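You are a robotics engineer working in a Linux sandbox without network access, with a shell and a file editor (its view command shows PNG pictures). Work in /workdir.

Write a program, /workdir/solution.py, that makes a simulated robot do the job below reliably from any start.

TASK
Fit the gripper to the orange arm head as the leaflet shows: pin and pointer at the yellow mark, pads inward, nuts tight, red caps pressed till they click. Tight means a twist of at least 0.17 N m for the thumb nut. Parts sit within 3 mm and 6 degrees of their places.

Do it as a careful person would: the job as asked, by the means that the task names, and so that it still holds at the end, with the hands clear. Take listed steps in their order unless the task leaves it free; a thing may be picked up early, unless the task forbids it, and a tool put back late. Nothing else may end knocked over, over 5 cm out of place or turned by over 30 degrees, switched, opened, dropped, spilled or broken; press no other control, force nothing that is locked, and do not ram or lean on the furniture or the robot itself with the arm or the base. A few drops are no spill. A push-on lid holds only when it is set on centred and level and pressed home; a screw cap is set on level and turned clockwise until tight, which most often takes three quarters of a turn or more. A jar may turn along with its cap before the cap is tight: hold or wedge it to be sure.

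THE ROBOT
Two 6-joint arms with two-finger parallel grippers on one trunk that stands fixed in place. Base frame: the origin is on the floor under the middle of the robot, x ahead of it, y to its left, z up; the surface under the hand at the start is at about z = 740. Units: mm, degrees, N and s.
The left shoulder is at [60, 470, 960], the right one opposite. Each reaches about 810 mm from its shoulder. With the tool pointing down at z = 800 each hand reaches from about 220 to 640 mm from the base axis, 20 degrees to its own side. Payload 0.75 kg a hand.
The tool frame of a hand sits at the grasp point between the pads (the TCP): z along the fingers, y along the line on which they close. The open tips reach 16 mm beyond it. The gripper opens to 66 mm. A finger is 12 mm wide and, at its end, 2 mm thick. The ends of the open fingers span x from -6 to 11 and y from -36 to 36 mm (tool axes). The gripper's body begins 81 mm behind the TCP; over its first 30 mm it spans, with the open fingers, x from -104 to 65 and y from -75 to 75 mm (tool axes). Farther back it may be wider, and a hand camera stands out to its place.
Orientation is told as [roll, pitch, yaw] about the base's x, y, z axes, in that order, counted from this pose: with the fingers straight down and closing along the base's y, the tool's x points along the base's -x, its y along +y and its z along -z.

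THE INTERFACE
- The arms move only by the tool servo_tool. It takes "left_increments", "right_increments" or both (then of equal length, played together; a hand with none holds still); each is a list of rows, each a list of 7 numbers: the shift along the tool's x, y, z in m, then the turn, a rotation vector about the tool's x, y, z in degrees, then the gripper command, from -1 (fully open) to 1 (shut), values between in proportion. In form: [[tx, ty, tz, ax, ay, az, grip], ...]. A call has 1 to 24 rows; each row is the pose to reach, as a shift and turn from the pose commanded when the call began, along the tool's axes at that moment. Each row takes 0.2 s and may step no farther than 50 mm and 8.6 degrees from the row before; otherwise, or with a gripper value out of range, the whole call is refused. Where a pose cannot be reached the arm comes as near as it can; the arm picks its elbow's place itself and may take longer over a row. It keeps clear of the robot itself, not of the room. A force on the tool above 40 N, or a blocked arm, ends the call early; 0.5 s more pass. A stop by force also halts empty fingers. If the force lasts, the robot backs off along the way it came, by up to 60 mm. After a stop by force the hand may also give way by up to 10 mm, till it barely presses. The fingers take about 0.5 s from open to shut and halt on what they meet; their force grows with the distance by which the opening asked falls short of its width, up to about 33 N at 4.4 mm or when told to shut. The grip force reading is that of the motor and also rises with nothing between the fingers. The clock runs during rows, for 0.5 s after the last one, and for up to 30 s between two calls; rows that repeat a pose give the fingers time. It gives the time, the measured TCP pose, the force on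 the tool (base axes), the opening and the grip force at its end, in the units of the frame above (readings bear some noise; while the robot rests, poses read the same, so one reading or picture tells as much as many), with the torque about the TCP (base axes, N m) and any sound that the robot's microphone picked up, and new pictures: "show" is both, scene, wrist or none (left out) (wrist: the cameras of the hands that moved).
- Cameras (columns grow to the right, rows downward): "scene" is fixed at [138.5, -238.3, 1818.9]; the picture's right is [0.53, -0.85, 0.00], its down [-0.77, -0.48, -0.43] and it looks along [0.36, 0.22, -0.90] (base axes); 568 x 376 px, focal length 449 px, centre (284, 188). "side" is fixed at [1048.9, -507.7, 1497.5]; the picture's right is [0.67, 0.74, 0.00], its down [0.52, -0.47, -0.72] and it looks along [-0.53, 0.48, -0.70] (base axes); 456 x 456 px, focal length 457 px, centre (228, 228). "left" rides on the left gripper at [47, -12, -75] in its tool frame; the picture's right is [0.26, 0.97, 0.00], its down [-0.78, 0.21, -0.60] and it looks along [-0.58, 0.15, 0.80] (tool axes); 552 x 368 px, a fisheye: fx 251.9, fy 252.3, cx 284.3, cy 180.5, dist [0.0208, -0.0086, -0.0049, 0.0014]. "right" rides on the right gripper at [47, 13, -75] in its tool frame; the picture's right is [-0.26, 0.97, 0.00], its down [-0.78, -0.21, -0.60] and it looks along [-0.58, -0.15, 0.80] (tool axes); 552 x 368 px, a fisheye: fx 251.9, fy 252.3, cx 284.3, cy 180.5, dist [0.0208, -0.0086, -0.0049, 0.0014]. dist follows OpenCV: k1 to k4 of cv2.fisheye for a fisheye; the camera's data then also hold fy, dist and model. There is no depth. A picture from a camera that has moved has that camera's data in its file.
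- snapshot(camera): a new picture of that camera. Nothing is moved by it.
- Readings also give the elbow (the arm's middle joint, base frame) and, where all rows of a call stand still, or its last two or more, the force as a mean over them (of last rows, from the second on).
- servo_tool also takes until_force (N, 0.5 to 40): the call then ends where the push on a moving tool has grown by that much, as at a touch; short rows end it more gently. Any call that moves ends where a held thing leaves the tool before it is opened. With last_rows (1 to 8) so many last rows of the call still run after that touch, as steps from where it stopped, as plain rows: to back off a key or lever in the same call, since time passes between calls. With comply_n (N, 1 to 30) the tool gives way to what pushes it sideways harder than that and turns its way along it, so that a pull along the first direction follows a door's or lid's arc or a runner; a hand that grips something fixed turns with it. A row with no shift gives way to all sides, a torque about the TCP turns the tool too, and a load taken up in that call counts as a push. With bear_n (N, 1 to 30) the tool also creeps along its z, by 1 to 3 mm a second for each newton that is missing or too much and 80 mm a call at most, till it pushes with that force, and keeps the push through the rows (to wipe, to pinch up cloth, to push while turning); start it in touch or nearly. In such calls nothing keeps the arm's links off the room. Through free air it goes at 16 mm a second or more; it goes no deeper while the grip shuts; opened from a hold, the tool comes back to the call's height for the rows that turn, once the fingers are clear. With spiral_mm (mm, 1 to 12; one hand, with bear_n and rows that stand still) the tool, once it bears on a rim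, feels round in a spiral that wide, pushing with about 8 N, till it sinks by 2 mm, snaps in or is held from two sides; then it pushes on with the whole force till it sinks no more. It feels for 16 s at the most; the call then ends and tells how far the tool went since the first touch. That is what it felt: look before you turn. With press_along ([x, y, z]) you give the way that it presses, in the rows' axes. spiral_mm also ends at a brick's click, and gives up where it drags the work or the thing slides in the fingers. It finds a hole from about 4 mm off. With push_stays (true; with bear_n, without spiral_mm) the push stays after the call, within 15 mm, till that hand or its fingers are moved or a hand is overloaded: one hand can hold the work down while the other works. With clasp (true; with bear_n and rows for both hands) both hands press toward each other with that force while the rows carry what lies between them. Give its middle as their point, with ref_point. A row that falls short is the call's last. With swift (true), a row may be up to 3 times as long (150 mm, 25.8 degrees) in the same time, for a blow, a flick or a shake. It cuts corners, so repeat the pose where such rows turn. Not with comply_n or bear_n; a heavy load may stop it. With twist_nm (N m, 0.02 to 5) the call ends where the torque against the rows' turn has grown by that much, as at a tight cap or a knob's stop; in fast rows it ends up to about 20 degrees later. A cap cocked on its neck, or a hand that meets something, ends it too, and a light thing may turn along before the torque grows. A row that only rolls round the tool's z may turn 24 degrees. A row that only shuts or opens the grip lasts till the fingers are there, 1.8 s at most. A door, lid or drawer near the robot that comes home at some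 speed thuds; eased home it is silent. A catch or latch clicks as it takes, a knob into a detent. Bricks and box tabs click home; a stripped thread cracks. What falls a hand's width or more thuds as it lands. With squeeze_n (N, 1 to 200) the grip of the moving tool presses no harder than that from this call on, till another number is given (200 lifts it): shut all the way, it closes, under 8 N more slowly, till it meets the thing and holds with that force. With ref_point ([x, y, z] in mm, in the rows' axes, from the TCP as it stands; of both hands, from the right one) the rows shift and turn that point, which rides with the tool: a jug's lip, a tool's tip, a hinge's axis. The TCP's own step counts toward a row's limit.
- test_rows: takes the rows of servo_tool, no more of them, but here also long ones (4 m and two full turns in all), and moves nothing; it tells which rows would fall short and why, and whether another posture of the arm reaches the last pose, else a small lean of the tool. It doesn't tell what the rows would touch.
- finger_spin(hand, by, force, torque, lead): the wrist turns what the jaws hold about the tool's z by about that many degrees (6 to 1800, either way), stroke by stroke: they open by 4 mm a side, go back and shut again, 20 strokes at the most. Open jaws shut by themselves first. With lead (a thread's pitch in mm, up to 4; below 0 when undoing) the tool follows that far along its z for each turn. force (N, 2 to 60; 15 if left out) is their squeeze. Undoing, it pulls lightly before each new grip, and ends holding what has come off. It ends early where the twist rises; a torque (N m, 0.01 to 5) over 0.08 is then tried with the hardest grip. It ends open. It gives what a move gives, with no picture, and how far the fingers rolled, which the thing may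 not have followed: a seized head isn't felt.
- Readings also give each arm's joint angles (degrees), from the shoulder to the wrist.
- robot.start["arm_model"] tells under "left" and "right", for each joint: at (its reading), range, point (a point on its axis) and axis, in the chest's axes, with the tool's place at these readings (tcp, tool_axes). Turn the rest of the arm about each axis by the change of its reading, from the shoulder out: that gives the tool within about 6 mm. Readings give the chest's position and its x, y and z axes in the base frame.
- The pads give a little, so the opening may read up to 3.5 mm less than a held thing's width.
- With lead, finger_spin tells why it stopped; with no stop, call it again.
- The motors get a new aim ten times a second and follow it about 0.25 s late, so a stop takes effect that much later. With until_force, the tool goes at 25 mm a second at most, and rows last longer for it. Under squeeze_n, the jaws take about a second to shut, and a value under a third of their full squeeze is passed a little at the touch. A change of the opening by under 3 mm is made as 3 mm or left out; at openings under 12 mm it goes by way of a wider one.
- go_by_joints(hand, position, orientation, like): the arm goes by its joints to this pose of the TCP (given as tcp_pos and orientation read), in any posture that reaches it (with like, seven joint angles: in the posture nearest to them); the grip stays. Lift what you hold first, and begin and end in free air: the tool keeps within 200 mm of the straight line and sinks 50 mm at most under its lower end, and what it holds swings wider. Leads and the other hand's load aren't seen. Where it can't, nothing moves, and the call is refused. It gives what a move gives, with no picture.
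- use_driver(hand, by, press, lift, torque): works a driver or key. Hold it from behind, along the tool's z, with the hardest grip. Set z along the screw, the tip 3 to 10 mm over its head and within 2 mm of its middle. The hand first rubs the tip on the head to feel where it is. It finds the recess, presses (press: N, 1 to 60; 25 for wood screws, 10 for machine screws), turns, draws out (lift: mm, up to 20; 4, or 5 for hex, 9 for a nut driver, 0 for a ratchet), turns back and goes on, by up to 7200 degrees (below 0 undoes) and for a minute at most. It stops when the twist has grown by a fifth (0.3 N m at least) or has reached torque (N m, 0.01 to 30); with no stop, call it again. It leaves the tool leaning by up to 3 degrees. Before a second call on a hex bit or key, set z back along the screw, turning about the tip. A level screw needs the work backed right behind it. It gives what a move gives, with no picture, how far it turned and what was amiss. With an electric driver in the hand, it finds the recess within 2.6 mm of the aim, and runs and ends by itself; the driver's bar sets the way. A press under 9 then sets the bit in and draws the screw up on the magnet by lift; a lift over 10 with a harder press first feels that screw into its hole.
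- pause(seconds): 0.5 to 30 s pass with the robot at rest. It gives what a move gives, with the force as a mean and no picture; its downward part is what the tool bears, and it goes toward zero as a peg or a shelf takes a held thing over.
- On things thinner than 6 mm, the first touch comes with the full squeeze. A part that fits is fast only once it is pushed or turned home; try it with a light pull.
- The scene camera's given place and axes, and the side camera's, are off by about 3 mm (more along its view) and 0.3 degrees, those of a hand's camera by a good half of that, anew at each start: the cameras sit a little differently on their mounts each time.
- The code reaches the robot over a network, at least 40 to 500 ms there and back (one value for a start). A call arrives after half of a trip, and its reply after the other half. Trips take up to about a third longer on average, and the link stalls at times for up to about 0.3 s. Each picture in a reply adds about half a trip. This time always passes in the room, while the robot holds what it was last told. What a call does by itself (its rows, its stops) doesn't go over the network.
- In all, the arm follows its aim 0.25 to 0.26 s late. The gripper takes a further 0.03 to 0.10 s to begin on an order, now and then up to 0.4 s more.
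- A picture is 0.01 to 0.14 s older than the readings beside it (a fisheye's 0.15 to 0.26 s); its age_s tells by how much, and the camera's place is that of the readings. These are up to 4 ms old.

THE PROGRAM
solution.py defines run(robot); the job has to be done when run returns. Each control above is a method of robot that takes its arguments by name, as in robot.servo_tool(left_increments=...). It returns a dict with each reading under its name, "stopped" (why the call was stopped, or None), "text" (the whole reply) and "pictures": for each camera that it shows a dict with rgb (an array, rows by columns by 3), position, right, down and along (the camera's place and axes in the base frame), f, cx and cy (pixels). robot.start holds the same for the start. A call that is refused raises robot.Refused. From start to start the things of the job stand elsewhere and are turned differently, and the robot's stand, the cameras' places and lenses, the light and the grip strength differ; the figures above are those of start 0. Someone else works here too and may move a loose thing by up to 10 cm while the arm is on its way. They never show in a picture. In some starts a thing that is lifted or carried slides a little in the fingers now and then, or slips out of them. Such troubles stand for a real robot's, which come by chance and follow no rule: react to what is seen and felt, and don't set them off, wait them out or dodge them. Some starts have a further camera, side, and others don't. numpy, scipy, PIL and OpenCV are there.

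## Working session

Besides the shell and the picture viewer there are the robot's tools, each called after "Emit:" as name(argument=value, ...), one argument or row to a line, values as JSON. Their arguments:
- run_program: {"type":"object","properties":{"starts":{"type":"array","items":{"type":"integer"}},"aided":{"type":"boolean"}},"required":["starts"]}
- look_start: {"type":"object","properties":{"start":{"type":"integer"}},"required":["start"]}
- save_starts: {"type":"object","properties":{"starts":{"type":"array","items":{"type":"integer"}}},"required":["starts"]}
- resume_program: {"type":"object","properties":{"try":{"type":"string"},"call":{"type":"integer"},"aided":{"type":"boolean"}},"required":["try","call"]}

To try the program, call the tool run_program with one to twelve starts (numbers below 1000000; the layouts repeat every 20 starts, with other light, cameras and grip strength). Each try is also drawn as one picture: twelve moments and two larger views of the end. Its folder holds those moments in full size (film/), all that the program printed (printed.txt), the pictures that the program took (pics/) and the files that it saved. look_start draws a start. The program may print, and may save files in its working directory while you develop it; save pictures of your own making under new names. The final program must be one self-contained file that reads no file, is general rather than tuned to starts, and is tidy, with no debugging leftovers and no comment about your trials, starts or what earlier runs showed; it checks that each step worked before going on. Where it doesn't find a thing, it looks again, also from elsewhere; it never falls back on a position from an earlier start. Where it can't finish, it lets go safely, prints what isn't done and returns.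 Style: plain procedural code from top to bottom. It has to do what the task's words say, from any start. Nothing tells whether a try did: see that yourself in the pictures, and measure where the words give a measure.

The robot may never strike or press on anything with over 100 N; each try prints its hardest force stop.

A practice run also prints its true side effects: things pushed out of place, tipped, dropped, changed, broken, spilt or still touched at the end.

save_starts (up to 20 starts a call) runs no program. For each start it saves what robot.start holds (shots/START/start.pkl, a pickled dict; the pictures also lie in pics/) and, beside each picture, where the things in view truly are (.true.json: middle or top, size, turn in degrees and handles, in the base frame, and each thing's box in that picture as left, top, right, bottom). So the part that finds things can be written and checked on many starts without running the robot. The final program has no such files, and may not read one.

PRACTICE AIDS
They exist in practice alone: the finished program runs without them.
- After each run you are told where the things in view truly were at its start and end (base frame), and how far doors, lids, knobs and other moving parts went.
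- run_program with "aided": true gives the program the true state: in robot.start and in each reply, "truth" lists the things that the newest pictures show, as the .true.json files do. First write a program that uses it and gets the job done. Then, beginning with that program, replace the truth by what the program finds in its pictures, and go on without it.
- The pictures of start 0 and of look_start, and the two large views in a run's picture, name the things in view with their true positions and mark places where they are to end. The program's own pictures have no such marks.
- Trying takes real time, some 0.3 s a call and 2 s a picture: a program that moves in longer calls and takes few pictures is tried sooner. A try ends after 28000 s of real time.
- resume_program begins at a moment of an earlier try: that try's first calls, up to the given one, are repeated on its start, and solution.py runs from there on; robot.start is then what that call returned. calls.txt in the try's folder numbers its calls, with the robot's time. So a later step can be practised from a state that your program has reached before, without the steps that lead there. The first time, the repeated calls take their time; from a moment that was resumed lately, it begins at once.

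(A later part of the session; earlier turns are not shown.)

```bash
cd /workdir && cat exp/tail.py dv.py o1.py k1.py exp/t11.py mk.py; ls runs | tail -30; ls runs/022_start87
```

```text
# ======== development wrapper ========
import pickle as _pk, time as _tm, traceback as _tb, base64 as _b64, zlib as _zl
np.set_printoptions(precision=2,suppress=True,linewidth=200)
_D=dict(calls=[],fits=[],views=[],states=[],n=0,ev=[]); _T={}; _log=open('log.txt','w'); _print=print
def print(*a): _print(*a); _print(_D['n'],*a,file=_log,flush=True)
def _say(*a): _print(' %d'%_D['n'],*a,file=_log,flush=True)
_NAME={'centring ring':'ring','index pin':'pin','adaptor plate':'plate','gripper body':'body','thick washer':'washer','gripper finger':'finger','thumb nut':'nut','lock cap':'cap'}
_ask=ask
def ask(control,**k):
    r=_ask(control,**k); _D['n']+=1
    _D['calls'].append((control,k,{a:b for a,b in r.items() if a!='pictures'}))
    if 'out of reach' in r.get('text',''): _say('  [short]',r['text'][r['text'].index('out of reach')+45:].split('\n')[0][:130])
    if r.get('stopped'): _say('  [st]',r['stopped'][:110])
    if r.get('heard'): _say('  [heard]',r['heard'])
    return r
_look=look
def look(c):
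    v=_look(c); v['id']=len(_D['views']); _D['views'].append(dict({k:x for k,x in v.items() if k not in('maps','smooth')},cam=c,call=_D['n'],green=np.median(world['greens'].get(c,[np.array([117.,150,122])]),0),truth=_D['calls'][-1][2].get('truth'),state=_pack())); return v
def _pack(): return _pk.dumps(({k:v for k,v in world.items() if k not in('robot','reading','walls','table','sightings','greens')},arms))
def _state():
    w={k:v for k,v in world.items() if k not in('robot','reading')}; _D['states'].append((_D['n'],_zl.compress(_pk.dumps((w,arms)))))
def _restore(robot,blob):
    w,a=_pk.loads(_zl.decompress(_b64.b64decode(blob))); world.update(w,robot=robot,reading=robot.start,clicked=False); arms.update(a); _D['n']=_N0; _D['calls'].append(('start',{},{k:x for k,x in robot.start.items() if k!='pictures'}))
def _truth(kind=None):
    for c in _D['calls'][::-1]:
        if c[2].get('truth'): return [(_NAME[t['name']],t['centre'],t['yaw'],t['tilt'],t['foot_top_z'][0]) for t in c[2]['truth'] if t['name'] in _NAME and kind in (None,_NAME[t['name']])]
    return []
def _tr(kind,T):
    ts=_truth(kind)
    if not ts: return ''
    t=min(ts,key=lambda t:norm(np.array(t[1])-T[:3,3])); return 'TRUE %s y%d t%d'%(' '.join('%d'%x for x in t[1]),t[2],t[3])
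def _guard(f,robot):
    try: f(robot)
    except Exception: print(_tb.format_exc()[-1200:])
    _pk.dump(_D,open('dev.pkl','wb')); print('calls',_D['n'],'views',len(_D['views']),'cpu %.0f'%_tm.process_time(),'time',world['reading']['time'],'settle',np.mean(_D.get('settles',[0]),0))
def _f(x):
    if isinstance(x,np.ndarray) and x.shape==(4,4): return '<%.1f %.1f %.1f y%.1f t%.1f>'%(*x[:3,3],yaw_of(x),tilt_of(x))
    if isinstance(x,(tuple,list)): return ' '.join(map(_f,x))
    if isinstance(x,np.ndarray): return str(np.round(x,1))
    return '%.2f'%x if isinstance(x,float) else str(x)[:40]
def _trace(name,fmt):
    f=globals()[name]
    def g(*a,**k):
        r=f(*a,**k); _say(name,fmt(r,*a)); return r
    globals()[name]=g
_fe=fit_edges
def fit_edges(*a,**k):
    r=_fe(*a,**k); _T.setdefault('f',[]).append(r[0]); return r
_trace('choose',lambda r,*a:'==== %s %s %s lean%d cost%.1f %s t%.0f'%(a[0],_f(r[0]['pose']),r[1]['hand'],r[1]['grasp']['lean'],r[1]['cost'],'RELAY'+_f(r[1]['spot']) if r[1]['spot'] is not None else '',world['reading']['time']))
_ml=measure_load
def measure_load(h,v):
    a=arms[h]['load']['pose']; _T['f']=[]; r=_ml(h,v); L=arms[h]['load']; T=v['tool']@L['pose']
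    _say('load v%d f%.2f (tight %.2f wide %.2f)'%(v['id'],r,_T['f'][0],max(_T['f'][1:])),_f(twist(inv(TIP)@L['pose']@inv(a)@TIP)),'w%.1f'%reading(h,'grip_width'),'t%.1f'%tilt_of(T),_tr(L['kind'],T)); return r
_trace('measure_head',lambda r,v,seat,*a:'f%.2f '%_T['f'][-1]+_f(difference(r@seat,world['head']@seat)))
_lw=lower
_trace('lower',lambda r,h,p,z,*a:'%.1f %s -> %.1f xy%s'%(z,a,r,_f((inv(p)@tool(h)@arms[h]['load']['pose'])[:2,3])))
_mc=match_colours
def match_colours(*a,**k):
    r=_mc(*a,**k); _T.setdefault('c',[]).append(r[0]); _T['c']=_T['c'][-20:]; return r
_lo=locate
def locate(v,k,near,heights=(0,)):
    r=_lo(v,k,near,heights); n=len(heights); _say('locate v%d %.2f '%(v['id'],r[0])+_f(twist(inv(near)@r[1])[:3]),'e',np.round(_T['f'][-n:][:4],2),'c',np.round(_T['c'][-n:][:4],2),_tr(k,r[2]@r[1])); return r
_trace('enter',lambda r,h,p:str(r)+' '+_tr(arms[h]['load']['kind'],p))
_trace('start_thread',lambda r,h,p:str(r))
_trace('turn',lambda r,h,p,a,*b:'%d Mz%.2f w%.1f %s'%(a,r,reading(h,'grip_width'),_tr('nut',p)))
_trace('longest_stroke',lambda r,h,p:'%s %d lean %d'%(h,8*len(r[0])-8,r[1]))
_trace('sight_head',lambda r,h,v:'%s %s f%.2f'%(h,r,_T['f'][-1])+_f(world['head']))
_trace('find_head',lambda r,*a:_f(r))
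_trace('note_parts',lambda r,v:'v%d '%v['id']+' '.join('%s%.2f(%d,%d)'%(p['kind'][:2],p['sure'],*p['pose'][:2,3]) for p in world['loose'] if p.get('fresh')))
_mp=measure_part
def measure_part(v,k,T,o):
    r=_mp(v,k,T,o)
    if _sys._getframe(1).f_code.co_name=='take': _say('part v%d %.2f'%(v['id'],r[0]),_f(twist(inv(T)@r[1])))
    return r
import sys as _sys
def _txt(r): return ' | '.join(l for l in r['text'].split('\n') if not l.startswith(('left_','right_','time','chest','left joints','right joints','stopped')))[:300].replace('tool went since the first touch','')
def _q(h,i):
    w=world['reading']; world['reading']=[c[2] for c in _D['calls'] if 'left_tcp_pos' in c[2]][i]; q=read_joints(h); world['reading']=w; return q
_se=settle
def settle(h,g,*a,**k):
    n=_D['n']; r=_se(h,g,*a,**k); _D.setdefault('settles',[]).append((_D['n']-n,r)); return r
_fp=fit_part
def fit_part(kind,seat): _state(); _fp(kind,seat)
_run=run
def run(robot): _guard(_run,robot)
exec(open('/workdir/lib.py').read())
import zlib,pickle,glob,sys,time
from mont import mont
np.set_printoptions(precision=2,suppress=True,linewidth=200)
NAME={'centring ring':'ring','index pin':'pin','adaptor plate':'plate','gripper body':'body','thick washer':'washer','gripper finger':'finger','thumb nut':'nut','lock cap':'cap'}
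def tpose(t):
    k=NAME[t['name']]; return k,upright(*t['centre'][:2],t['foot_top_z'][0],t['yaw'])@pose({'body':(-6,0,0),'finger':(0,8,0)}.get(k,(0,0,0)))
def load(run,s=None): return pickle.load(open(glob.glob(f'/workdir/runs/{run:03d}_start{"*" if s is None else s}/dev.pkl')[0],'rb'))
def getview(D,i):
    v=D['views'][i]; w=make_view(v['lens'],v['pose'],v['green']); w.update({k:x for k,x in v.items()}); return w
def draw(v,model,T,others=(),im=None,s=1,col=(255,0,255),o=(0,0),sp=3):
    eye=carried(inv(T),v['pose'][:3,3]); P,_=edge_points(model,eye,sp*norm(eye)/v['lens']['f']); R=P-eye
    ok=(cast(model,eye,R)[0]>1-.5/norm(R,axis=1))&shown(v,carried(T,P),others); uv=pixels_of(v,carried(T,P[ok]))
    if im is not None:
        for u in (uv-o+.5)*s-.5: cv2.circle(im,tuple((u*16).astype(int)),14 if s<2 else 18,col,-1,cv2.LINE_AA,4)
    return uv
def overlay(v,items,size=440,pad=20,txt=''):
    uv=np.concatenate([draw(v,*it) for it in items]); H,W=v['smooth'].shape[:2]
    if len(uv)==0 or pad>300: lo,hi=np.zeros(2,int),np.array([W,H])
    else: lo=np.maximum(uv.min(0)-pad,0).astype(int); hi=np.minimum(uv.max(0)+pad,(W,H)).astype(int)
    s=size/(hi-lo).max(); im=cv2.resize(np.clip(v['lens']['rgb'][lo[1]:hi[1],lo[0]:hi[0]]*(np.array([117,150,122])/v['green']),0,255).astype(np.uint8)[...,::-1],None,fx=s,fy=s,interpolation=cv2.INTER_CUBIC)
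    for it,c in zip(items,[(255,0,255),(255,255,0),(0,255,255)]*9): draw(v,*it[:2],it[2] if len(it)>2 else (),im,s,c,lo)
    if v['jaws']: im=im[::-1,::-1].copy()
    cv2.putText(im,txt,(3,14),0,.5,(0,0,0),3); cv2.putText(im,txt,(3,14),0,.5,(255,255,255),1); return im
def state(D,i=-1):
    b=D['states'][i][1]; w,a=pickle.loads(b if b[:1]==b'\x80' else zlib.decompress(b)); world.update(w); arms.update(a)
def vstate(D,i):
    w,a=pickle.loads(D['views'][i]['state']); world.update(w); arms.update(a); return getview(D,i)
from dv import *
D=load(int(sys.argv[1]),sys.argv[2]); state(D); ims=[]
for a in sys.argv[3:]:
    i=int(a.rstrip('hw')); v=vstate(D,i); hand=v['cam']; L=arms[hand]['load']; items=[]
    if L:
        T=fit_edges(v,MODELS[L['kind']],v['tool']@L['pose'],(1,1,1,.2,.2,.3),(4,3,2,1.5,1,1),pivot=v['tool']@TIP)[1]; items.append((MODELS[L['kind']],T))
    if 'h' in a:
        seat=STEPS[len(world['fitted'])][1]; o=placed(MODELS[L['kind']],T) if L else []
        items.append((head_model(),measure_head(v,seat,o),o))
    ims.append(overlay(v,items or [(MODELS['cap'],np.eye(4))],460,999 if 'w' in a else 22,'v%d'%i))
ims=[cv2.copyMakeBorder(im,0,460-im.shape[0],0,460-im.shape[1],0) for im in ims]; ims+=[ims[0]*0]*(-len(ims)%3)
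cv2.imwrite('view/a.png',np.vstack([np.hstack(ims[i:i+3]) for i in range(0,len(ims),3)]))
from dv import *
D=load(int(sys.argv[1]),sys.argv[2]); state(D); hand=sys.argv[3]; a,b=int(sys.argv[4]),int(sys.argv[5])
n0=D['n']-len(D['calls'])
for i,(c,k,r) in enumerate(D['calls']):
    n=n0+i+1
    if a<=n<=b:
        if 'left_tcp_pos' not in r: print(n,c); continue
        world['reading']=r; T=tool(hand)@TIP; rows=k.get(hand+'_increments',[])
        print(n,c[:5],len(rows),'t%.1f'%r['time'],T[:3,3].round(1),'q',joints(hand).round(1),'F',reading(hand,'ft_force').round(0),'M',reading(hand,'torque').round(2),'w',r[hand+'_grip_width'],{x:y for x,y in k.items() if 'incre' not in x and x!='press_along'} if c=='servo_tool' else '',(r['stopped'] or '')[:40], 'SHORT' if 'out of reach' in r['text'] else '')
print(np.round(D.get('settles',[]),1).tolist())

# ---- tolerance experiment
def _xy(hand,place): return (inv(place)@tool(hand)@arms[hand]['load']['pose'])[:3,3]
_lower=_lw
def _peck(hand,place,off,nut=False):
    load=arms[hand]['load']; depth=DEPTH[load['kind']]; aim=pose((*off,0))@place; out=[]
    for h in (5.5,4,3,2):
        now=height_above(hand,place)
        _lower(hand,aim,depth+h if h>5 else min(depth+h,max(now-0.4,depth+1)),True); out.append((tool(hand)@load['pose']-aim)[:2,3])
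    z0=height_above(hand,place)
    z=_lower(hand,aim,depth-5); e=(tool(hand)@load['pose']-place)[:2,3]
    z2=z
    if z>depth-3 and not nut: z2=_lower(hand,aim,depth-5,False,2)
    e2=(tool(hand)@load['pose']-place)[:2,3]
    txt='PECK %s off %s trims %s z0 %.1f z %.1f %.1f xy %s %s'%(load['kind'],np.round(off,1),np.round(norm(out,axis=1),2),z0-depth,z-depth,z2-depth,e.round(1),e2.round(1))
    if nut:
        here=tool(hand)@load['pose']; axis=upright(*here[:2,3],place[2,3],yaw_of(place))
        T=tool(hand); A=pose(axis[:3,3]); poses=[A@pose((0,0,-a*PITCH/360-1),(0,0,-a))@inv(A)@T for a in range(8,41,8)]
        follow(hand,[backward(hand,within_reach(hand,T,603)) for T in poses],False,3)
        z3=height_above(hand,place); e3=(tool(hand)@load['pose']-place)[:2,3]; t1=_tr('nut',place)
        glide(hand,raised(tool(hand),5),2,free=False); z4=height_above(hand,place); t2=_tr('nut',place)
        txt+=' turned z %.1f xy %s pulled z %.1f | %s | %s'%(z3-depth,e3.round(1),z4-depth,t1,t2)
        if z4<z3+2.5: glide(hand,raised(tool(hand),-1),2,free=False)
        T=tool(hand); poses=[A@pose((0,0,0),(0,0,a))@inv(A)@T for a in range(8,57,8)]
        follow(hand,[backward(hand,within_reach(hand,T,603)) for T in poses],False)
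        glide(hand,raised(tool(hand),6),2,free=False); txt+=' undone z %.1f'%(height_above(hand,place)-depth)
    _say(txt); return z2<depth-3
def _get(kind,seat):
    world["detours"]=0
    while True:
        part, move = choose(kind, seat)
        hand, place = move["hand"], move["end"] @ inv(move["grasp"]["tool"])
        take(part, move)
        if move["spot"] is None: return hand,inv(world['head'])@place
        set_down(hand, place); world["detours"] += 1
def _test(kind,seat):
    hand,seat=_get(kind,seat); place=align(hand,seat)
    d=(tool(hand)@arms[hand]['mount']-place)[:2,3]; u=-d/norm(d); v=np.array([-u[1],u[0]]); _say('DIR',u.round(2),'lean',arms[hand]['load']['lean'],hand)
    offs=[(0,0),(1,0),(-1,0),(0,1),(0,-1),(1.8,0),(-1.8,0),(0,1.8),(0,-1.8)] if kind!='nut' else [(3,0),(0,2.2),(-1.5,0),(0,-1),(0,0)]
    for a,b in offs:
        _peck(hand,place,a*u+b*v,kind=='nut')
        if kind=='nut' and height_above(hand,place)<DEPTH[kind]+2: _say('STUCK'); break
        _lower(hand,tool(hand)@arms[hand]['load']['pose'],DEPTH[kind]+6-height_above(hand,place))
        if kind=='nut': place=align(hand,seat) if False else place; settle(hand,raised(place,14)@inv(arms[hand]['load']['pose']),arms[hand]['load']['pose'],1.3,3)
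    p2=sight_seat(hand,seat); _say('SEAT again',(p2-place)[:3,3].round(1))
    if kind!='nut':
        for a,b in offs:
            if _peck(hand,p2,a*u+b*v): break
            _lower(hand,tool(hand)@arms[hand]['load']['pose'],DEPTH[kind]+6-height_above(hand,place))
    if kind=='pin':
        here=tool(hand)@arms[hand]['load']['pose']; aim=upright(*here[:2,3],place[2,3],yaw_of(here))
        _lower(hand,aim,-2); q=joints(hand); 
        for f in (0,4,8,12,16,20,12,4,0):
            follow(hand,[q],False,f); grip(hand,0,3)
            _say('PUSH',f,'F',reading(hand,'ft_force'),'M',reading(hand,'torque'),'dq',(joints(hand)-q).round(2),'z %.1f'%height_above(hand,place))
            _D.setdefault('push',[]).append((hand,f,backward(hand,arms[hand]['sent']),read_joints(hand),reading(hand,'ft_force'),reading(hand,'torque'),joints(hand)))
    let_go(hand)
def _exp(robot):
    begin(robot); survey()
    for i in (0,4,7):
        kind,seat=STEPS[i]
        try: persist(_test,kind,seat,tries=2)
        except Trouble as t: print('FAILED',kind,t)
def run(robot): _guard(_exp,robot)
import sys,pickle,zlib,base64,glob
D=pickle.load(open(glob.glob(f'/workdir/runs/{int(sys.argv[1]):03d}_start{sys.argv[2]}/dev.pkl')[0],'rb'))
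n,b=D['states'][int(sys.argv[3])]; print('states at',[s[0] for s in D['states']],'-> call',n)
if b[:1]==b'\x80': b=zlib.compress(b)
open('/workdir/exp/blob.py','w').write('_BLOB=%r; _N0=%d\n'%(base64.b64encode(b).decode(),n))
020_start42
020_start43
020_start44
020_start47
020_start50
020_start51
020_start52
020_start53
020_start57
020_start58
021_start60
021_start61
021_start62
021_start63
021_start64
021_start65
021_start67
021_start73
022_start80
022_start81
022_start82
022_start83
022_start84
022_start86
022_start87
022_start88
022_start89
022_start90
022_start93
022_start98
calls.txt
dev.pkl
film
film.png
log.txt
pics
printed.txt
solution.py
```

View /workdir/start0/pics/000_scene.png

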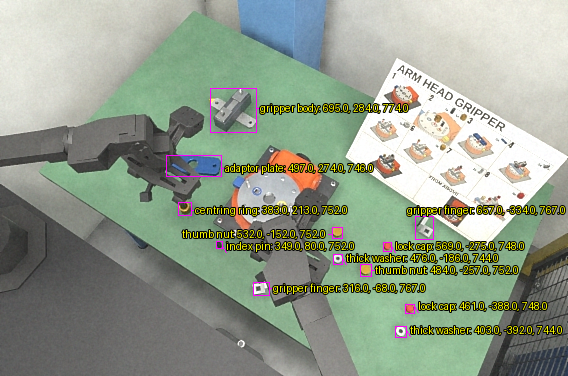

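```bash
cd /workdir && cut -c1-200 runs/022_start87/log.txt | head -80; echo ......; cut -c1-200 runs/022_start93/log.txt | head -90
```

```text
 3 find_head 0.69 <489.0 -27.8 840.0 y-0.3 t0.0>
 6 sight_head left True f0.89<489.6 -29.3 840.0 y-0.3 t0.0>
 9 sight_head left True f0.87<489.4 -31.6 840.0 y-0.3 t0.0>
 13 sight_head left True f0.90<488.2 -30.5 839.9 y-0.3 t0.0>
 16 sight_head left True f0.89<488.0 -30.6 839.8 y-0.3 t0.0>
 19 sight_head left True f0.85<487.8 -30.4 839.7 y-0.3 t0.0>
 33 sight_head right True f0.87<490.4 -28.0 839.8 y-0.2 t0.0>
 36 sight_head right True f0.91<491.2 -27.4 839.6 y-0.1 t0.0>
 40 sight_head right True f0.92<491.2 -27.3 839.5 y-0.1 t0.0>
 43 sight_head right True f0.88<491.5 -27.2 839.5 y-0.0 t0.0>
 46 sight_head right True f0.91<491.4 -27.3 839.5 y-0.0 t0.0>
 55 note_parts v6 ri0.77(324,115) pi0.72(325,249) bo0.63(561,255) pl0.54(413,232)
 55 note_parts v7 pl0.73(416,206) bo0.67(563,257) pi0.57(325,249)
 55 note_parts v8 bo0.73(564,258)
 55 note_parts v14 nu0.77(472,-223) wa0.72(570,-174) wa0.71(388,-392) fi0.71(349,-296) nu0.68(473,-443) ca0.59(520,-210) ca0.56(574,-343) fi0.52(415,-175)
 55 note_parts v15 nu0.83(472,-224) wa0.76(389,-392) fi0.75(349,-296) wa0.75(570,-175) fi0.72(415,-177) nu0.67(473,-444) ca0.63(520,-210) ca0.61(574,-343)
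 55 note_parts v16 nu0.83(473,-224) wa0.78(571,-175) nu0.78(474,-444) ca0.67(575,-343) ca0.62(520,-210)
 60 note_parts v17 pl0.81(417,209) pi0.80(326,252)
 60 choose ==== pin <326.6 252.6 739.9 y0.0 t0.0> left lean38 cost2.2  t135
 65 part v18 0.82 [-0.3  0.7 -0.2  0.  -0.   0. ]
 72 load v19 f0.79 (tight 0.53 wide 0.79) [-1.9  1.1  2.  -0.2  3.6  0. ] w10.3 t3.5 TRUE 329 249 781 y-57 t1
 74   [st] stopped in row 24 (left hand): the held thing left the tool; the commanded pose is now the measured one
 74   [heard] thud
74 Trying again: the left arm was stopped: stopped in row 24 (left hand): the held thing left the tool; the commanded pose is now the measured one
 83 note_parts v20 ri0.79(327,117) pl0.69(418,207)
 83 note_parts v21 pl0.78(418,208) ri0.77(327,117)
 83 note_parts v22 bo0.70(566,261)
 94 note_parts v23 fi0.72(414,-176) fi0.69(348,-295)
 94 note_parts v24 nu0.81(472,-223) ri0.78(329,118) fi0.75(349,-295) wa0.75(570,-174) fi0.72(415,-176) ca0.65(520,-210)
 94 note_parts v25 nu0.80(473,-223) wa0.76(571,-174) ca0.64(575,-343) ca0.64(520,-210)
 105 note_parts v26 
 105 note_parts v27 pl0.74(416,210)
 105 note_parts v28 bo0.66(563,262)
 116 note_parts v29 wa0.77(388,-392)
 116 note_parts v30 nu0.80(473,-444) nu0.80(473,-224) wa0.76(389,-392) fi0.74(416,-177) fi0.72(349,-297) ca0.57(520,-210)
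 116 note_parts v31 nu0.83(474,-445) wa0.77(571,-174) ca0.64(575,-343) ca0.62(520,-209) pi0.39(258,-589)
 119 note_parts v32 wa0.81(389,-394) pi0.31(258,-589)
 119 choose ==== pin <258.6 -589.2 740.0 y0.0 t0.0> right lean16 cost1.4  t312
 122 part v33 0.37 [-1.  12.2 -0.1 -0.  -0.   0. ]
122 Trying again: the pin is not where it was seen
 125 note_parts v34 wa0.77(389,-394)
 136 note_parts v35 ri0.77(328,117) pl0.76(419,207) bo0.69(565,259)
 136 note_parts v36 pl0.61(420,209)
 136 note_parts v37 bo0.70(567,261)
 147 note_parts v38 ri0.78(329,117) fi0.73(414,-176) pl0.72(420,208) fi0.67(348,-295)
 147 note_parts v39 nu0.80(472,-222) wa0.78(570,-174) fi0.72(415,-176) ri0.67(329,119) ca0.67(519,-210)
 147 note_parts v40 wa0.80(571,-174) ri0.78(329,118) ca0.67(520,-210) ca0.65(575,-342)
 158 note_parts v41 ri0.78(326,117) pl0.64(416,207)
 158 note_parts v42 pl0.75(417,209) bo0.65(564,260)
 158 note_parts v43 bo0.72(565,261)
 169 note_parts v44 wa0.74(388,-392) fi0.72(348,-296) fi0.60(415,-177)
 169 note_parts v45 nu0.80(472,-224) wa0.76(389,-392) wa0.75(570,-175) fi0.74(349,-296) fi0.72(415,-177) ca0.67(520,-210)
 169 note_parts v46 nu0.80(473,-224) wa0.79(570,-175) nu0.78(474,-444) wa0.74(389,-392) ca0.66(574,-343) ca0.64(520,-210)
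 180 note_parts v47 ri0.77(327,117)
 180 note_parts v48 pl0.79(419,208) ri0.76(328,117)
 180 note_parts v49 bo0.72(566,260)
 191 note_parts v50 wa0.75(387,-391) fi0.71(414,-176) fi0.69(348,-295)
 191 note_parts v51 nu0.81(472,-223) ri0.78(329,118) fi0.76(415,-177) wa0.75(389,-391) fi0.74(349,-296)
 191 note_parts v52 nu0.81(473,-223) wa0.80(570,-174) ca0.64(520,-210)
 202 note_parts v53 
 202 note_parts v54 pl0.67(416,210)
 202 note_parts v55 bo0.69(564,262)
 213 note_parts v56 wa0.79(389,-392) fi0.71(349,-297)
 213 note_parts v57 nu0.82(474,-445) nu0.81(473,-224) wa0.76(390,-393) ca0.67(575,-343) ca0.62(520,-210) pi0.57(256,-537)
 213 note_parts v58 nu0.82(474,-445) wa0.80(571,-175) ca0.64(576,-343)
213 Trying again: the pin was not found
 216 note_parts v59 pi0.46(256,-537)
 216 choose ==== pin <257.0 -537.1 740.0 y-0.0 t0.0> right lean-36 cost2.1  t609
 220 part v60 0.18 [-0.2  9.2 -0.   0.   0.  -0. ]
220 Trying again: the pin is not where it was seen
 223 note_parts v61 
 234 note_parts v62 ri0.79(328,117) pl0.74(419,207)
 234 note_parts v63 pl0.70(420,208)
 234 note_parts v64 bo0.69(567,261)
 245 note_parts v65 ri0.78(329,118) fi0.73(414,-176) pl0.71(420,208)
 245 note_parts v66 nu0.79(472,-223) fi0.71(415,-176) ca0.66(519,-210)
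 245 note_parts v67 ri0.78(329,118) wa0.77(571,-174) ca0.67(520,-210) ca0.65(575,-342)
 256 note_parts v68 pl0.57(420,208)
 256 note_parts v69 pl0.79(417,209) ri0.66(326,119)
 256 note_parts v70 bo0.71(565,261)
......
 3 find_head 0.71 <536.5 -26.9 840.0 y0.3 t0.0>
 6 sight_head left True f0.94<538.5 -25.7 840.0 y0.3 t0.0>
 9 sight_head left True f0.90<540.9 -25.9 839.9 y0.2 t0.0>
 12 sight_head left True f0.90<541.7 -24.6 839.8 y0.1 t0.0>
 15 sight_head left True f0.92<541.8 -24.0 839.8 y0.1 t0.0>
 18 sight_head left True f0.92<541.3 -24.7 839.7 y0.1 t0.0>
 32 sight_head right True f0.88<541.3 -24.5 839.8 y0.1 t0.0>
 35 sight_head right True f0.92<536.1 -28.7 839.8 y-0.5 t0.0>
 39 sight_head right True f0.89<536.0 -28.9 839.9 y-0.4 t0.0>
 42 sight_head right True f0.91<536.0 -28.8 839.9 y-0.5 t0.0>
 45 sight_head right True f0.90<535.9 -28.8 839.8 y-0.5 t0.0>
 54 note_parts v6 pi0.74(345,63) bo0.67(620,242) pl0.67(437,196) ri0.49(391,-64)
 54 note_parts v7 pl0.81(438,198) ri0.73(391,-63) bo0.68(620,242)
 54 note_parts v8 bo0.72(622,243)
 54 note_parts v14 nu0.77(467,-197) nu0.75(523,-314) fi0.75(373,-310) wa0.75(412,-201) fi0.67(568,-201) ca0.55(549,-251)
 54 note_parts v15 nu0.82(466,-198) nu0.81(522,-314) ri0.79(391,-67) wa0.74(412,-201) fi0.72(566,-202) fi0.71(373,-310) wa0.68(715,-224) ca0.61(547,-252) ca0.58(691,-283)
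 54 note_parts v16 nu0.83(521,-315) fi0.76(565,-202) wa0.75(714,-224) ca0.62(689,-284) ca0.59(547,-253)
 57 note_parts v17 ri0.86(387,-66) pi0.81(344,61) pl0.80(438,195) bo0.72(622,237)
 57 choose ==== pin <344.1 61.4 739.9 y0.0 t0.0> right lean-36 cost2.7  t129
 62 part v18 0.76 [ 2.8  0.8  0.  -0.   0.   0. ]
 73 load v19 f0.94 (tight 0.94 wide 0.94) [ 0.9  1.   0.5  0.  -0.   0. ] w10.4 t0.3 TRUE 348 58 778 y-78 t3
 78 load v20 f1.00 (tight 0.77 wide 1.00) [-0.6 -0.4  2.4  0.3 11.4  0.2] w10.4 t11.5 TRUE 544 -64 861 y161 t2
 78 measure_head f0.93 [-2.2 -0.8 -1.2 -0.2 -0.2 -0.1]
 82 load v21 f0.98 (tight 0.98 wide 0.97) [0.2 0.3 0.1 0.  0.  0. ] w10.4 t0.6 TRUE 538 -64 861 y161 t12
 82 measure_head f0.92 [-2.2 -1.  -1.3 -0.2 -0.2 -0. ]
 83 lower 17.5 () -> 16.5 xy[-0.3 -0.3]
 84 lower 12.5 (2.5,) -> 11.8 xy[-0.1 -0.2]
 85 lower 10.3 (4,) -> 11.6 xy[-2.1  0.4]
 85 enter False TRUE 539 -65 852 y160 t13
 86 lower 9.9 (0,) -> 14.4 xy[-1.  -2.2]
 87 load v22 f0.99 (tight 0.99 wide 1.00) [-0.2 -0.4  0.2  0.   0.   0. ] w10.4 t0.8 TRUE 541 -63 866 y160 t13
 87 measure_head f0.94 [-2.1 -1.  -1.  -0.3 -0.2  0. ]
 89 lower 17.5 () -> 16.7 xy[ 0.5 -1. ]
 90 lower 16.2 () -> 16.6 xy[0.6 1. ]
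 91 lower 16.1 () -> 16.9 xy[-0.  -0.4]
 92 lower 12.5 (2.5,) -> 11.7 xy[0.4 0.2]
 93 lower 10.2 (4,) -> 10.9 xy[-2.1 -0.5]
 93 enter False TRUE 539 -65 852 y160 t15
 94 lower 10.6 (0,) -> 13.3 xy[-0.9 -0.8]
 95 load v23 f0.96 (tight 0.96 wide 1.00) [-0.  -0.1  0.3  0.   0.   0. ] w10.4 t1.3 TRUE 540 -64 865 y160 t15
 95 measure_head f0.91 [-2.2 -0.9 -0.9 -0.3 -0.2 -0. ]
 98 lower 17.5 () -> 11.6 xy[0.4 0.6]
 99 lower 12.5 (2.5,) -> 17.2 xy[0.6 0.3]
 100 lower 15.7 (4,) -> 12.0 xy[1.3 3.8]
 100 enter False TRUE 534 -68 853 y159 t16
 101 lower 9.5 (0,) -> 13.4 xy[ 0.3 -0.7]
 104 load v24 f0.97 (tight 0.97 wide 1.00) [-0.1 -0.   0.2  0.   0.   0. ] w10.4 t0.6 TRUE 539 -63 867 y159 t16
 104 measure_head f0.91 [-1.9 -0.8 -1.2 -0.2 -0.2 -0. ]
 107 lower 17.5 () -> 16.1 xy[0.5 0.4]
 108 lower 12.5 (2.5,) -> 10.4 xy[-2.1 -0.2]
 109 lower 8.9 (4,) -> 9.8 xy[-3.1 -0.2]
 109 enter True TRUE 540 -65 851 y157 t23
 110 lower 0.8 (2,) -> 6.5 xy[-8.1 -0.2]
 111 lower -1.0 (np.int64(2),) -> 4.1 xy[-10.7  -0.3]
 112 lower -1.0 (np.int64(2),) -> 4.0 xy[-10.5  -0.4]
 113 lower -1.0 (np.int64(4),) -> 3.6 xy[-10.3  -0.5]
 114 lower -1.0 (np.int64(6),) -> 3.2 xy[-10.2  -0.2]
 115 lower -1.0 (np.int64(8),) -> 3.1 xy[-10.1  -0.3]
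 116 lower 3.1 (0,) -> 12.3 xy[-6.3 -3.2]
 117 lower 9.2 (0,) -> 9.7 xy[ 0.2 -0.7]
 120 load v25 f0.70 (tight 0.70 wide 0.80) [ 0.5 -1.8  0.2  0.   0.   0. ] w10.5 t0.3 TRUE 537 -64 865 y154 t35
 120 measure_head f0.92 [-2.4 -1.1 -1.1 -0.2 -0.1  0. ]
 122 lower 17.5 () -> 19.6 xy[-1.7  1.8]
 123 lower 17.5 () -> 17.1 xy[ 0.5 -0.1]
 124 lower 12.5 (2.5,) -> 9.6 xy[1.  1.8]
 124 enter True TRUE 531 -67 853 y152 t36
 125 lower 0.6 (2,) -> 6.3 xy[-4.7 -1.5]
 126 lower -1.0 (np.int64(2),) -> 4.2 xy[-6.4 -1. ]
 127 lower -1.0 (np.int64(2),) -> 3.7 xy[-5.8 -0.5]
 128 lower -1.0 (np.int64(4),) -> 1.9 xy[-5.2 -0.2]
 129 lower -1.0 (np.int64(4),) -> -0.4 xy[-4.2  1.6]
 130 lower -0.4 (0,) -> 1.7 xy[-1.5 -0.2]
 133 measure_head f0.88 [-2.  -0.6 -0.6 -0.3 -0.1 -0.2]
 133 locate v26 0.55 [ 0.  -0.   7.8] e [0.6  0.58 0.61 0.52] c [0.   0.68 0.66 0.63] TRUE 531 -60 846 y94 t90
 136 measure_head f0.84 [ 0.4  0.2  0.7 -0.1  0.1 -0. ]
 136 locate v27 0.28 [-0.   0.  -0.2] e [0.28 0.26 0.23 0.18] c [0.63 0.69 0.57 0.56] TRUE 531 -60 846 y94 t90
 139 measure_head f0.85 [ 0.2 -0.   0.2  0.  -0.1 -0.1]
 139 locate v28 0.18 [0.  0.  6.7] e [0.32 0.19 0.22 0.19] c [0.26 0.52 0.52 0.5 ] TRUE 531 -60 846 y94 t90
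 143 measure_head f0.78 [ 0.9 -1.   0.6 -0.1 -0.1  0.1]
 143 locate v29 0.34 [-0.   0.   3.7] e [0.31 0.37 0.33 0.13] c [0.68 0.65 0.6  0.46] TRUE 531 -60 846 y94 t90
143 Trying again: the pin does not show in its seat
 155 note_parts v30 
 155 note_parts v31 pl0.80(436,194) ri0.77(386,-67)
 155 note_parts v32 bo0.67(621,238) ri0.65(386,-67)
 166 note_parts v33 ri0.80(390,-66) wa0.73(410,-200) fi0.68(371,-308)
 166 note_parts v34 nu0.80(465,-197) wa0.77(410,-201) ri0.76(390,-67) fi0.72(372,-308) fi0.68(564,-201)
 166 note_parts v35 nu0.78(520,-313) nu0.77(465,-197) fi0.72(564,-201) ca0.63(544,-252)
 177 note_parts v36 
 177 note_parts v37 pl0.79(434,195)
 177 note_parts v38 
```

```bash
cd /workdir && grep -v "lower\|measure_head\|sight_head\|turn " runs/022_start98/log.txt | cut -c1-200 | head -120; for s in 80 81 82 83 84 86 88 89 90; do echo == $s; cat runs/022_start$s/printed.txt | cut -c1-200; done
```

```text
 3 find_head 0.73 <541.9 -79.7 840.0 y-0.2 t0.0>
 54 note_parts v6 pl0.77(450,246) pi0.70(363,91) bo0.64(641,134) ri0.59(395,-34)
 54 note_parts v7 pl0.83(450,246) ri0.79(395,-35) pi0.67(363,90)
 54 note_parts v8 
 54 note_parts v14 fi0.76(382,-252) wa0.75(419,-310) nu0.74(468,-201) nu0.73(611,-358) pi0.69(363,92) wa0.68(588,-287) ca0.55(551,-473) ca0.54(530,-325)
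 54 note_parts v15 nu0.81(468,-201) fi0.80(382,-253) ri0.78(395,-36) wa0.78(420,-310) nu0.75(612,-358) wa0.74(589,-287) fi0.66(673,-389) ca0.60(530,-325)
 54 note_parts v16 nu0.78(613,-358) wa0.77(589,-287) fi0.66(674,-389) ca0.62(530,-326) ca0.58(552,-473)
 57 note_parts v17 ri0.83(394,-36) pi0.83(362,89) pl0.78(449,244)
 57 choose ==== pin <362.2 89.5 739.9 y0.0 t0.0> right lean24 cost1.5  t119
 62 part v18 0.95 [-0.5 -0.8 -0.1  0.   0.   0. ]
 71 load v19 f0.91 (tight 0.91 wide 0.91) [-1.3  0.3 -0.6 -0.   0.   0. ] w10.6 t0.3 TRUE 367 89 781 y-111 t0
 77 load v20 f0.73 (tight 0.73 wide 0.76) [ 1.1 -0.2  0.6  0.   0.  -0. ] w10.6 t0.2 TRUE 539 -112 859 y161 t1
 80 enter True TRUE 540 -115 846 y161 t1
 85 locate v21 0.79 [0.1 0.1 0.5] e [0.79 0.78 0.23 0.27] c [0.81 0.82 0.63 0.62] TRUE 540 -115 838 y161 t0
 88 note_parts v22 ri0.84(394,-38) nu0.81(467,-200) bo0.69(641,133)
 88 choose ==== ring <394.6 -38.2 739.8 y0.0 t0.0> right lean16 cost0.6  t168
 91 part v23 0.89 [ 0.9 -0.2 -0.6  0.  -0.   0. ]
 98 load v24 f0.85 (tight 0.85 wide 0.81) [ 0.4  0.2  0.4 -0.   0.   0. ] w26.2 t0.3 TRUE 399 -36 782 y119 t1
 102 load v25 f0.92 (tight 0.92 wide 0.88) [ 0.3  0.1 -0.6 -0.   0.1  0. ] w26.2 t0.4 TRUE 539 -80 859 y118 t1
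 104 enter True TRUE 540 -80 847 y118 t1
 109 locate v26 0.97 [-0.  -0.  -1.3] e [0.97 0.96 0.37 0.33] c [0.8  0.81 0.68 0.63] TRUE 540 -80 839 y118 t0
 114 note_parts v27 pl0.87(450,245) bo0.75(642,133)
 114 choose ==== plate <450.8 245.1 740.2 y127.1 t0.0> left lean0 cost7.5 RELAY<430.0 140.0 740.0 y-120.0 t0.0> t213
 117 part v28 0.93 [ 0.   0.2 -0.3 -0.  -0.   0. ]
 125 load v29 f0.89 (tight 0.89 wide 0.90) [-0.3  0.8 -0.1 -0.   0.1  0. ] w49.6 t0.1 TRUE 453 246 774 y127 t0
 126   [st] stopped in row 14 (left hand): the held thing left the tool; the commanded pose is now the measured one
126 Trying again: the left arm was stopped: stopped in row 14 (left hand): the held thing left the tool; the commanded pose is now the measured one
 135 note_parts v30 pl0.68(443,207)
 135 note_parts v31 pl0.81(443,207)
 135 note_parts v32 bo0.74(641,133)
 138 note_parts v33 pl0.85(443,207) bo0.77(642,133)
 138 choose ==== plate <444.0 207.7 740.3 y167.5 t0.0> left lean-12 cost7.6 RELAY<430.0 140.0 740.0 y-120.0 t0.0> t266
 142 part v34 0.93 [ 0.1  0.5 -0.2 -0.  -0.   0. ]
 151 load v35 f0.94 (tight 0.94 wide 0.94) [ 0.3  0.8 -0.2  0.   0.   0. ] w49.6 t0.4 TRUE 445 209 775 y168 t0
 153 load v36 f0.96 (tight 0.96 wide 0.96) [-0. -0. -0.  0. -0.  0.] w49.6 t0.3 TRUE 431 142 765 y-120 t0
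 164 note_parts v37 pl0.83(429,139)
 164 choose ==== plate <429.0 139.3 740.4 y-120.0 t0.0> right lean44 cost4.2  t313
 167 part v38 0.87 [-0.7  0.5  0.4 -0.   0.  -0.1]
 173 load v39 f0.87 (tight 0.87 wide 0.88) [ 0.3  0.3 -0.2 -0.2  0.1 -0.2] w49.6 t0.2 TRUE 433 140 772 y-120 t0
 179 load v40 f0.89 (tight 0.89 wide 0.89) [ 0.1 -0.   0.  -0.   0.   0. ] w49.6 t0.3 TRUE 539 -78 888 y-90 t0
 181 enter True TRUE 539 -80 878 y-90 t1
 188 locate v41 0.56 [ 0.1 -0.1  0.2] e [0.91 0.92 0.31 0.2 ] c [0.34 0.34 0.34 0.33] TRUE 540 -80 846 y-90 t0
 191 locate v42 0.93 [ 0.1 -0.  -0.2] e [0.93 0.92 0.92 0.92] c [0.83 0.83 0.83 0.83] TRUE 540 -80 846 y-90 t0
191 Trying again: no hand can take and fit the body
191 Trying again: no hand can take and fit the body
191 Trying again: no hand can take and fit the body
191 Trying again: no hand can take and fit the body
191 Not done: body, washer, washer, nut, nut, finger, finger, cap, cap (no hand can take and fit the body)
193 calls 193 views 43 cpu 117 time 368.6 settle [1.27 1.05]
== 80
Trying again: the fingers did not get down to the cap
calls 701 views 104 cpu 203 time 1612.3 settle [0.81 1.05]
== 81
Trying again: the nut is not tight
calls 680 views 96 cpu 171 time 1509.2 settle [0.58 0.9 ]
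== 82
Trying again: the body is not where it was seen
Trying again: the nut is not between the fingers
calls 729 views 115 cpu 204 time 1477.3 settle [0.82 0.93]
== 83
Trying again: the cap is not where it was seen
calls 652 views 99 cpu 174 time 1433.2 settle [0.71 0.9 ]
== 84
Trying again: the nut is not tight
Trying again: the nut is not tight
Trying again: the finger is not where it was seen
calls 762 views 116 cpu 207 time 1697.3 settle [0.7  0.96]
== 86
Trying again: the washer is not where it was seen
calls 661 views 99 cpu 182 time 1445.3 settle [0.85 1.14]
== 88
Trying again: the washer is not where it was seen
Trying again: the fingers did not get down to the nut
Trying again: the left arm was stopped: stopped in row 5 (left hand): the force on the tool passed its limit at 40 N (the readings are from after the stop); the commanded pose is now the measured one
calls 738 views 103 cpu 192 time 1494.4 settle [1.05 1.15]
== 89
Trying again: the finger is not where it was seen
calls 732 views 103 cpu 185 time 1465.0 settle [0.96 1.2 ]
== 90
Trying again: the ring is not where it was seen
Trying again: the right hand has no clear way
calls 743 views 106 cpu 202 time 1569.6 settle [0.93 1.06]
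```

```bash
cd /workdir && for f in runs/0{1,2}*/log.txt; do grep -H -B3 -A1 "held thing left\|not between\|has left the fingers\|thud" $f | grep -v "lower\|measure_head" | cut -c1-190 | head -8; done | head -120
```

```text
runs/020_start40/log.txt- 343 load v75 f0.79 (tight 0.79 wide 0.81) [ 0.1  0.1 -0.1  0.   0.  -0. ] w23.0 t0.4 TRUE 492 -37 889 y5 t1
runs/020_start40/log.txt- 344 turn 40 Mz0.10 w23.0 TRUE 495 -40 889 y-35 t1
runs/020_start40/log.txt: 345   [heard] thud
runs/020_start40/log.txt- 346 longest_stroke left 40 lean 31
runs/020_start42/log.txt- 329 load v68 f0.81 (tight 0.81 wide 0.83) [ 0.   0.  -0.1  0.   0.  -0. ] w22.7 t1.1 TRUE 492 -37 889 y-77 t1
runs/020_start42/log.txt- 330 turn 40 Mz0.07 w22.7 TRUE 495 -39 889 y-117 t1
runs/020_start42/log.txt: 331   [heard] thud
runs/020_start42/log.txt- 332 longest_stroke left 40 lean 31
runs/020_start44/log.txt- 61 choose ==== pin <416.5 210.2 740.0 y0.0 t0.0> left lean31 cost1.5  t136
runs/020_start44/log.txt- 64 part v18 0.94 [ 0.1  0.4 -0.   0.   0.   0. ]
runs/020_start44/log.txt- 72 load v19 f0.89 (tight 0.89 wide 0.98) [-0.4  0.5 -0.5 -0.   0.   0. ] w10.6 t0.4 TRUE 412 217 782 y142 t1
runs/020_start44/log.txt: 74   [st] stopped in row 16 (left hand): the held thing left the tool; the commanded pose is now the measured one
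runs/020_start44/log.txt:74 Trying again: the left arm was stopped: stopped in row 16 (left hand): the held thing left the tool; the commanded pose is now the measured one
runs/020_start44/log.txt- 83 note_parts v20 wa0.75(292,133) pl0.75(420,410)
runs/020_start51/log.txt- 114 note_parts v29 pl0.73(390,459)
runs/020_start51/log.txt- 114 choose ==== plate <390.8 459.8 740.4 y90.5 t0.0> left lean8 cost0.6  t230
runs/020_start51/log.txt- 117 part v30 0.92 [ 0.1  0.5  0.2  0.   0.  -0. ]
runs/020_start51/log.txt: 123   [st] stopped in row 5 (left hand): the held thing left the tool; the commanded pose is now the measured one
runs/020_start51/log.txt:124 Trying again: the plate is not between the fingers
runs/020_start51/log.txt- 133 note_parts v32 pl0.72(391,460)
--
runs/020_start51/log.txt- 552 turn 16 Mz-0.29 w22.7 TRUE 490 180 881 y124 t0
runs/021_start60/log.txt- 157 PUSH 8 F [-0.6  0.5  6.1] M [-0.15 -0.2  -0.01] dq [ 0.01  0.01  0.   -0.14  0.43  0.33] z 3.8
runs/021_start60/log.txt- 159 PUSH 12 F [ 7.2 -7.4 13.2] M [-0.1  -0.14  0.02] dq [-0.01  0.09 -0.16 -0.07  0.8   0.35] z 3.3
runs/021_start60/log.txt- 161 PUSH 16 F [ 7.9 -9.8 13.6] M [-0.35 -0.28 -0.05] dq [ 0.03 -0.1   0.69 -0.08  0.98  0.34] z -0.8
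runs/021_start60/log.txt: 162   [st] stopped in row 1 (left hand): the held thing left the tool; the commanded pose is now the measured one
runs/021_start60/log.txt- 163 PUSH 20 F [-2.   2.1 -0.4] M [-0.03 -0.04  0.02] dq [-0.05  0.16  0.75  0.75  1.78 -0.23] z -5.5
runs/021_start61/log.txt- 275 DIR [0.37 0.93] lean 44 right
runs/021_start61/log.txt- 284 PECK nut off [1.1 2.8] trims [0.82 0.67 0.74 1.82] z0 4.6 z 0.2 0.2 xy [2.5 4.1] [2.5 4.1] turned z 0.5 xy [3.4 3.4] pulled z 3.9 | TRUE 492 83 889 y-127 t1 | T
runs/021_start61/log.txt: 296   [st] stopped in row 1 (right hand): the held thing left the tool; the commanded pose is now the measured one
runs/021_start61/log.txt- 298 PECK nut off [-2.   0.8] trims [2.12 2.04 1.98 1.83] z0 2.0 z 2.0 2.0 xy [-0.3 -0.2] [-0.3 -0.2] turned z 3.9 xy [-3.5 -1.9] pulled z 4.5 | TRUE 490 80 888 y-12
runs/021_start61/log.txt- 313 PECK nut off [-0.6 -1.4] trims [3.29 3.11 3.23 3.25] z0 11.5 z 11.4 11.4 xy [2.4 1.6] [2.4 1.6] turned z 11.9 xy [-1.5  3.6] pulled z 12.1 | TRUE 490 80 888 y-1
runs/021_start61/log.txt- 313 STUCK
runs/021_start61/log.txt:314 Trying again: the nut is not between the fingers
runs/021_start61/log.txt- 317 note_parts v32 nu0.88(528,-186) ca0.80(422,-230) fi0.77(589,-285) ca0.70(670,-176) fi0.66(318,-133)
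runs/021_start67/log.txt- 277 DIR [0.4  0.92] lean 38 right
runs/021_start67/log.txt- 287 PECK nut off [1.2 2.8] trims [0.65 0.55 0.6  0.55] z0 0.4 z 0.6 0.6 xy [1.7 4.6] [1.7 4.6] turned z 0.6 xy [2.6 2.8] pulled z 3.0 | TRUE 491 32 890 y-42 t1 | TR
runs/021_start67/log.txt: 300   [st] stopped in row 6 (right hand): the held thing left the tool; the commanded pose is now the measured one
runs/021_start67/log.txt- 301 PECK nut off [-2.   0.9] trims [1.71 1.94 1.87 1.85] z0 1.7 z 1.6 1.6 xy [-0.3  0.2] [-0.3  0.2] turned z 2.9 xy [-2.1 -1.5] pulled z 3.8 | TRUE 490 30 888 y-39
--
runs/021_start67/log.txt- 323   [st] stopped in row 4 (right hand): the force on the tool passed its limit at 45 N (the readings are from after the
runs/021_start67/log.txt- 328 PECK nut off [ 0.9 -0.4] trims [3.12 3.14 3.5  3.65] z0 12.7 z 12.5 12.5 xy [4.  4.4] [4.  4.4] turned z 16.5 xy [2.8 3.8] pulled z 38.6 | TRUE 490 30 888 y-51 
runs/021_start67/log.txt- 343 PECK nut off [0. 0.] trims [3.06 3.26 3.28 3.46] z0 12.4 z 12.3 12.3 xy [3.8 1.9] [3.8 1.9] turned z 12.3 xy [6.6 0.6] pulled z 12.4 | TRUE 490 30 888 y-49 t0 |
runs/022_start82/log.txt- 419 note_parts v68 nu0.82(343,-353) ca0.63(606,-156) fi0.56(652,-233)
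runs/022_start82/log.txt- 419 choose ==== nut <343.6 -353.6 739.8 y0.0 t0.0> right lean-12 cost4.3 RELAY<330.0 -80.0 740.0 y0.0 t0.0> t836
runs/022_start82/log.txt- 423 part v69 0.88 [ 0.5 -0.1 -0.2  0.  -0.   0. ]
runs/022_start82/log.txt: 429   [st] stopped in row 6 (right hand): the held thing left the tool; the commanded pose is now the measured one
runs/022_start82/log.txt:430 Trying again: the nut is not between the fingers
runs/022_start82/log.txt- 441 note_parts v71 
runs/022_start83/log.txt- 430 turn 176 Mz0.10 w23.0 TRUE 440 130 882 y163 t0
runs/022_start83/log.txt- 434 turn 176 Mz0.11 w23.2 TRUE 440 130 881 y-12 t0
runs/022_start83/log.txt- 438 turn 176 Mz0.35 w22.4 TRUE 440 130 881 y-54 t0
runs/022_start83/log.txt: 442   [st] stopped in row 15 (left hand): the held thing left the tool; the commanded pose is now the measured one
runs/022_start83/log.txt- 442 turn 176 Mz-0.08 w0.0 TRUE 440 130 881 y-54 t0
runs/022_start87/log.txt- 60 choose ==== pin <326.6 252.6 739.9 y0.0 t0.0> left lean38 cost2.2  t135
runs/022_start87/log.txt- 65 part v18 0.82 [-0.3  0.7 -0.2  0.  -0.   0. ]
runs/022_start87/log.txt- 72 load v19 f0.79 (tight 0.53 wide 0.79) [-1.9  1.1  2.  -0.2  3.6  0. ] w10.3 t3.5 TRUE 329 249 781 y-57 t1
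runs/022_start87/log.txt: 74   [st] stopped in row 24 (left hand): the held thing left the tool; the commanded pose is now the measured one
runs/022_start87/log.txt: 74   [heard] thud
runs/022_start87/log.txt:74 Trying again: the left arm was stopped: stopped in row 24 (left hand): the held thing left the tool; the commanded pose is now the measured one
runs/022_start87/log.txt- 83 note_parts v20 ri0.79(327,117) pl0.69(418,207)
runs/022_start88/log.txt- 538 turn 176 Mz0.12 w23.0 TRUE 490 80 881 y-130 t0
runs/022_start88/log.txt- 544 turn 176 Mz0.36 w23.0 TRUE 490 80 881 y-164 t0
runs/022_start88/log.txt- 548 turn 176 Mz0.17 w19.1 TRUE 490 80 881 y-165 t0
runs/022_start88/log.txt: 552   [st] stopped in row 24 (left hand): the held thing left the tool; the commanded pose is now the measured one
runs/022_start88/log.txt- 552 turn 176 Mz-0.08 w0.0 TRUE 490 80 881 y-166 t0
runs/022_start90/log.txt- 544 turn 176 Mz0.16 w23.2 TRUE 490 80 881 y152 t0
runs/022_start90/log.txt- 548 turn 176 Mz0.17 w23.2 TRUE 490 80 881 y151 t0
runs/022_start90/log.txt- 552 turn 176 Mz0.22 w23.2 TRUE 490 80 881 y150 t0
runs/022_start90/log.txt: 556   [st] stopped in row 17 (left hand): the held thing left the tool; the commanded pose is now the measured one
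runs/022_start90/log.txt- 556 turn 176 Mz-0.07 w0.0 TRUE 490 80 881 y150 t0
runs/022_start90/log.txt: 562   [st] stopped in row 17 (left hand): the held thing left the tool; the commanded pose is now the measured one
runs/022_start90/log.txt- 562 turn 176 Mz-0.02 w0.0 TRUE 490 80 881 y149 t0
runs/022_start98/log.txt- 114 choose ==== plate <450.8 245.1 740.2 y127.1 t0.0> left lean0 cost7.5 RELAY<430.0 140.0 740.0 y-120.0 t0.0> t213
runs/022_start98/log.txt- 117 part v28 0.93 [ 0.   0.2 -0.3 -0.  -0.   0. ]
runs/022_start98/log.txt- 125 load v29 f0.89 (tight 0.89 wide 0.90) [-0.3  0.8 -0.1 -0.   0.1  0. ] w49.6 t0.1 TRUE 453 246 774 y127 t0
runs/022_start98/log.txt: 126   [st] stopped in row 14 (left hand): the held thing left the tool; the commanded pose is now the measured one
runs/022_start98/log.txt:126 Trying again: the left arm was stopped: stopped in row 14 (left hand): the held thing left the tool; the commanded pose is now the measured one
runs/022_start98/log.txt- 135 note_parts v30 pl0.68(443,207)
```

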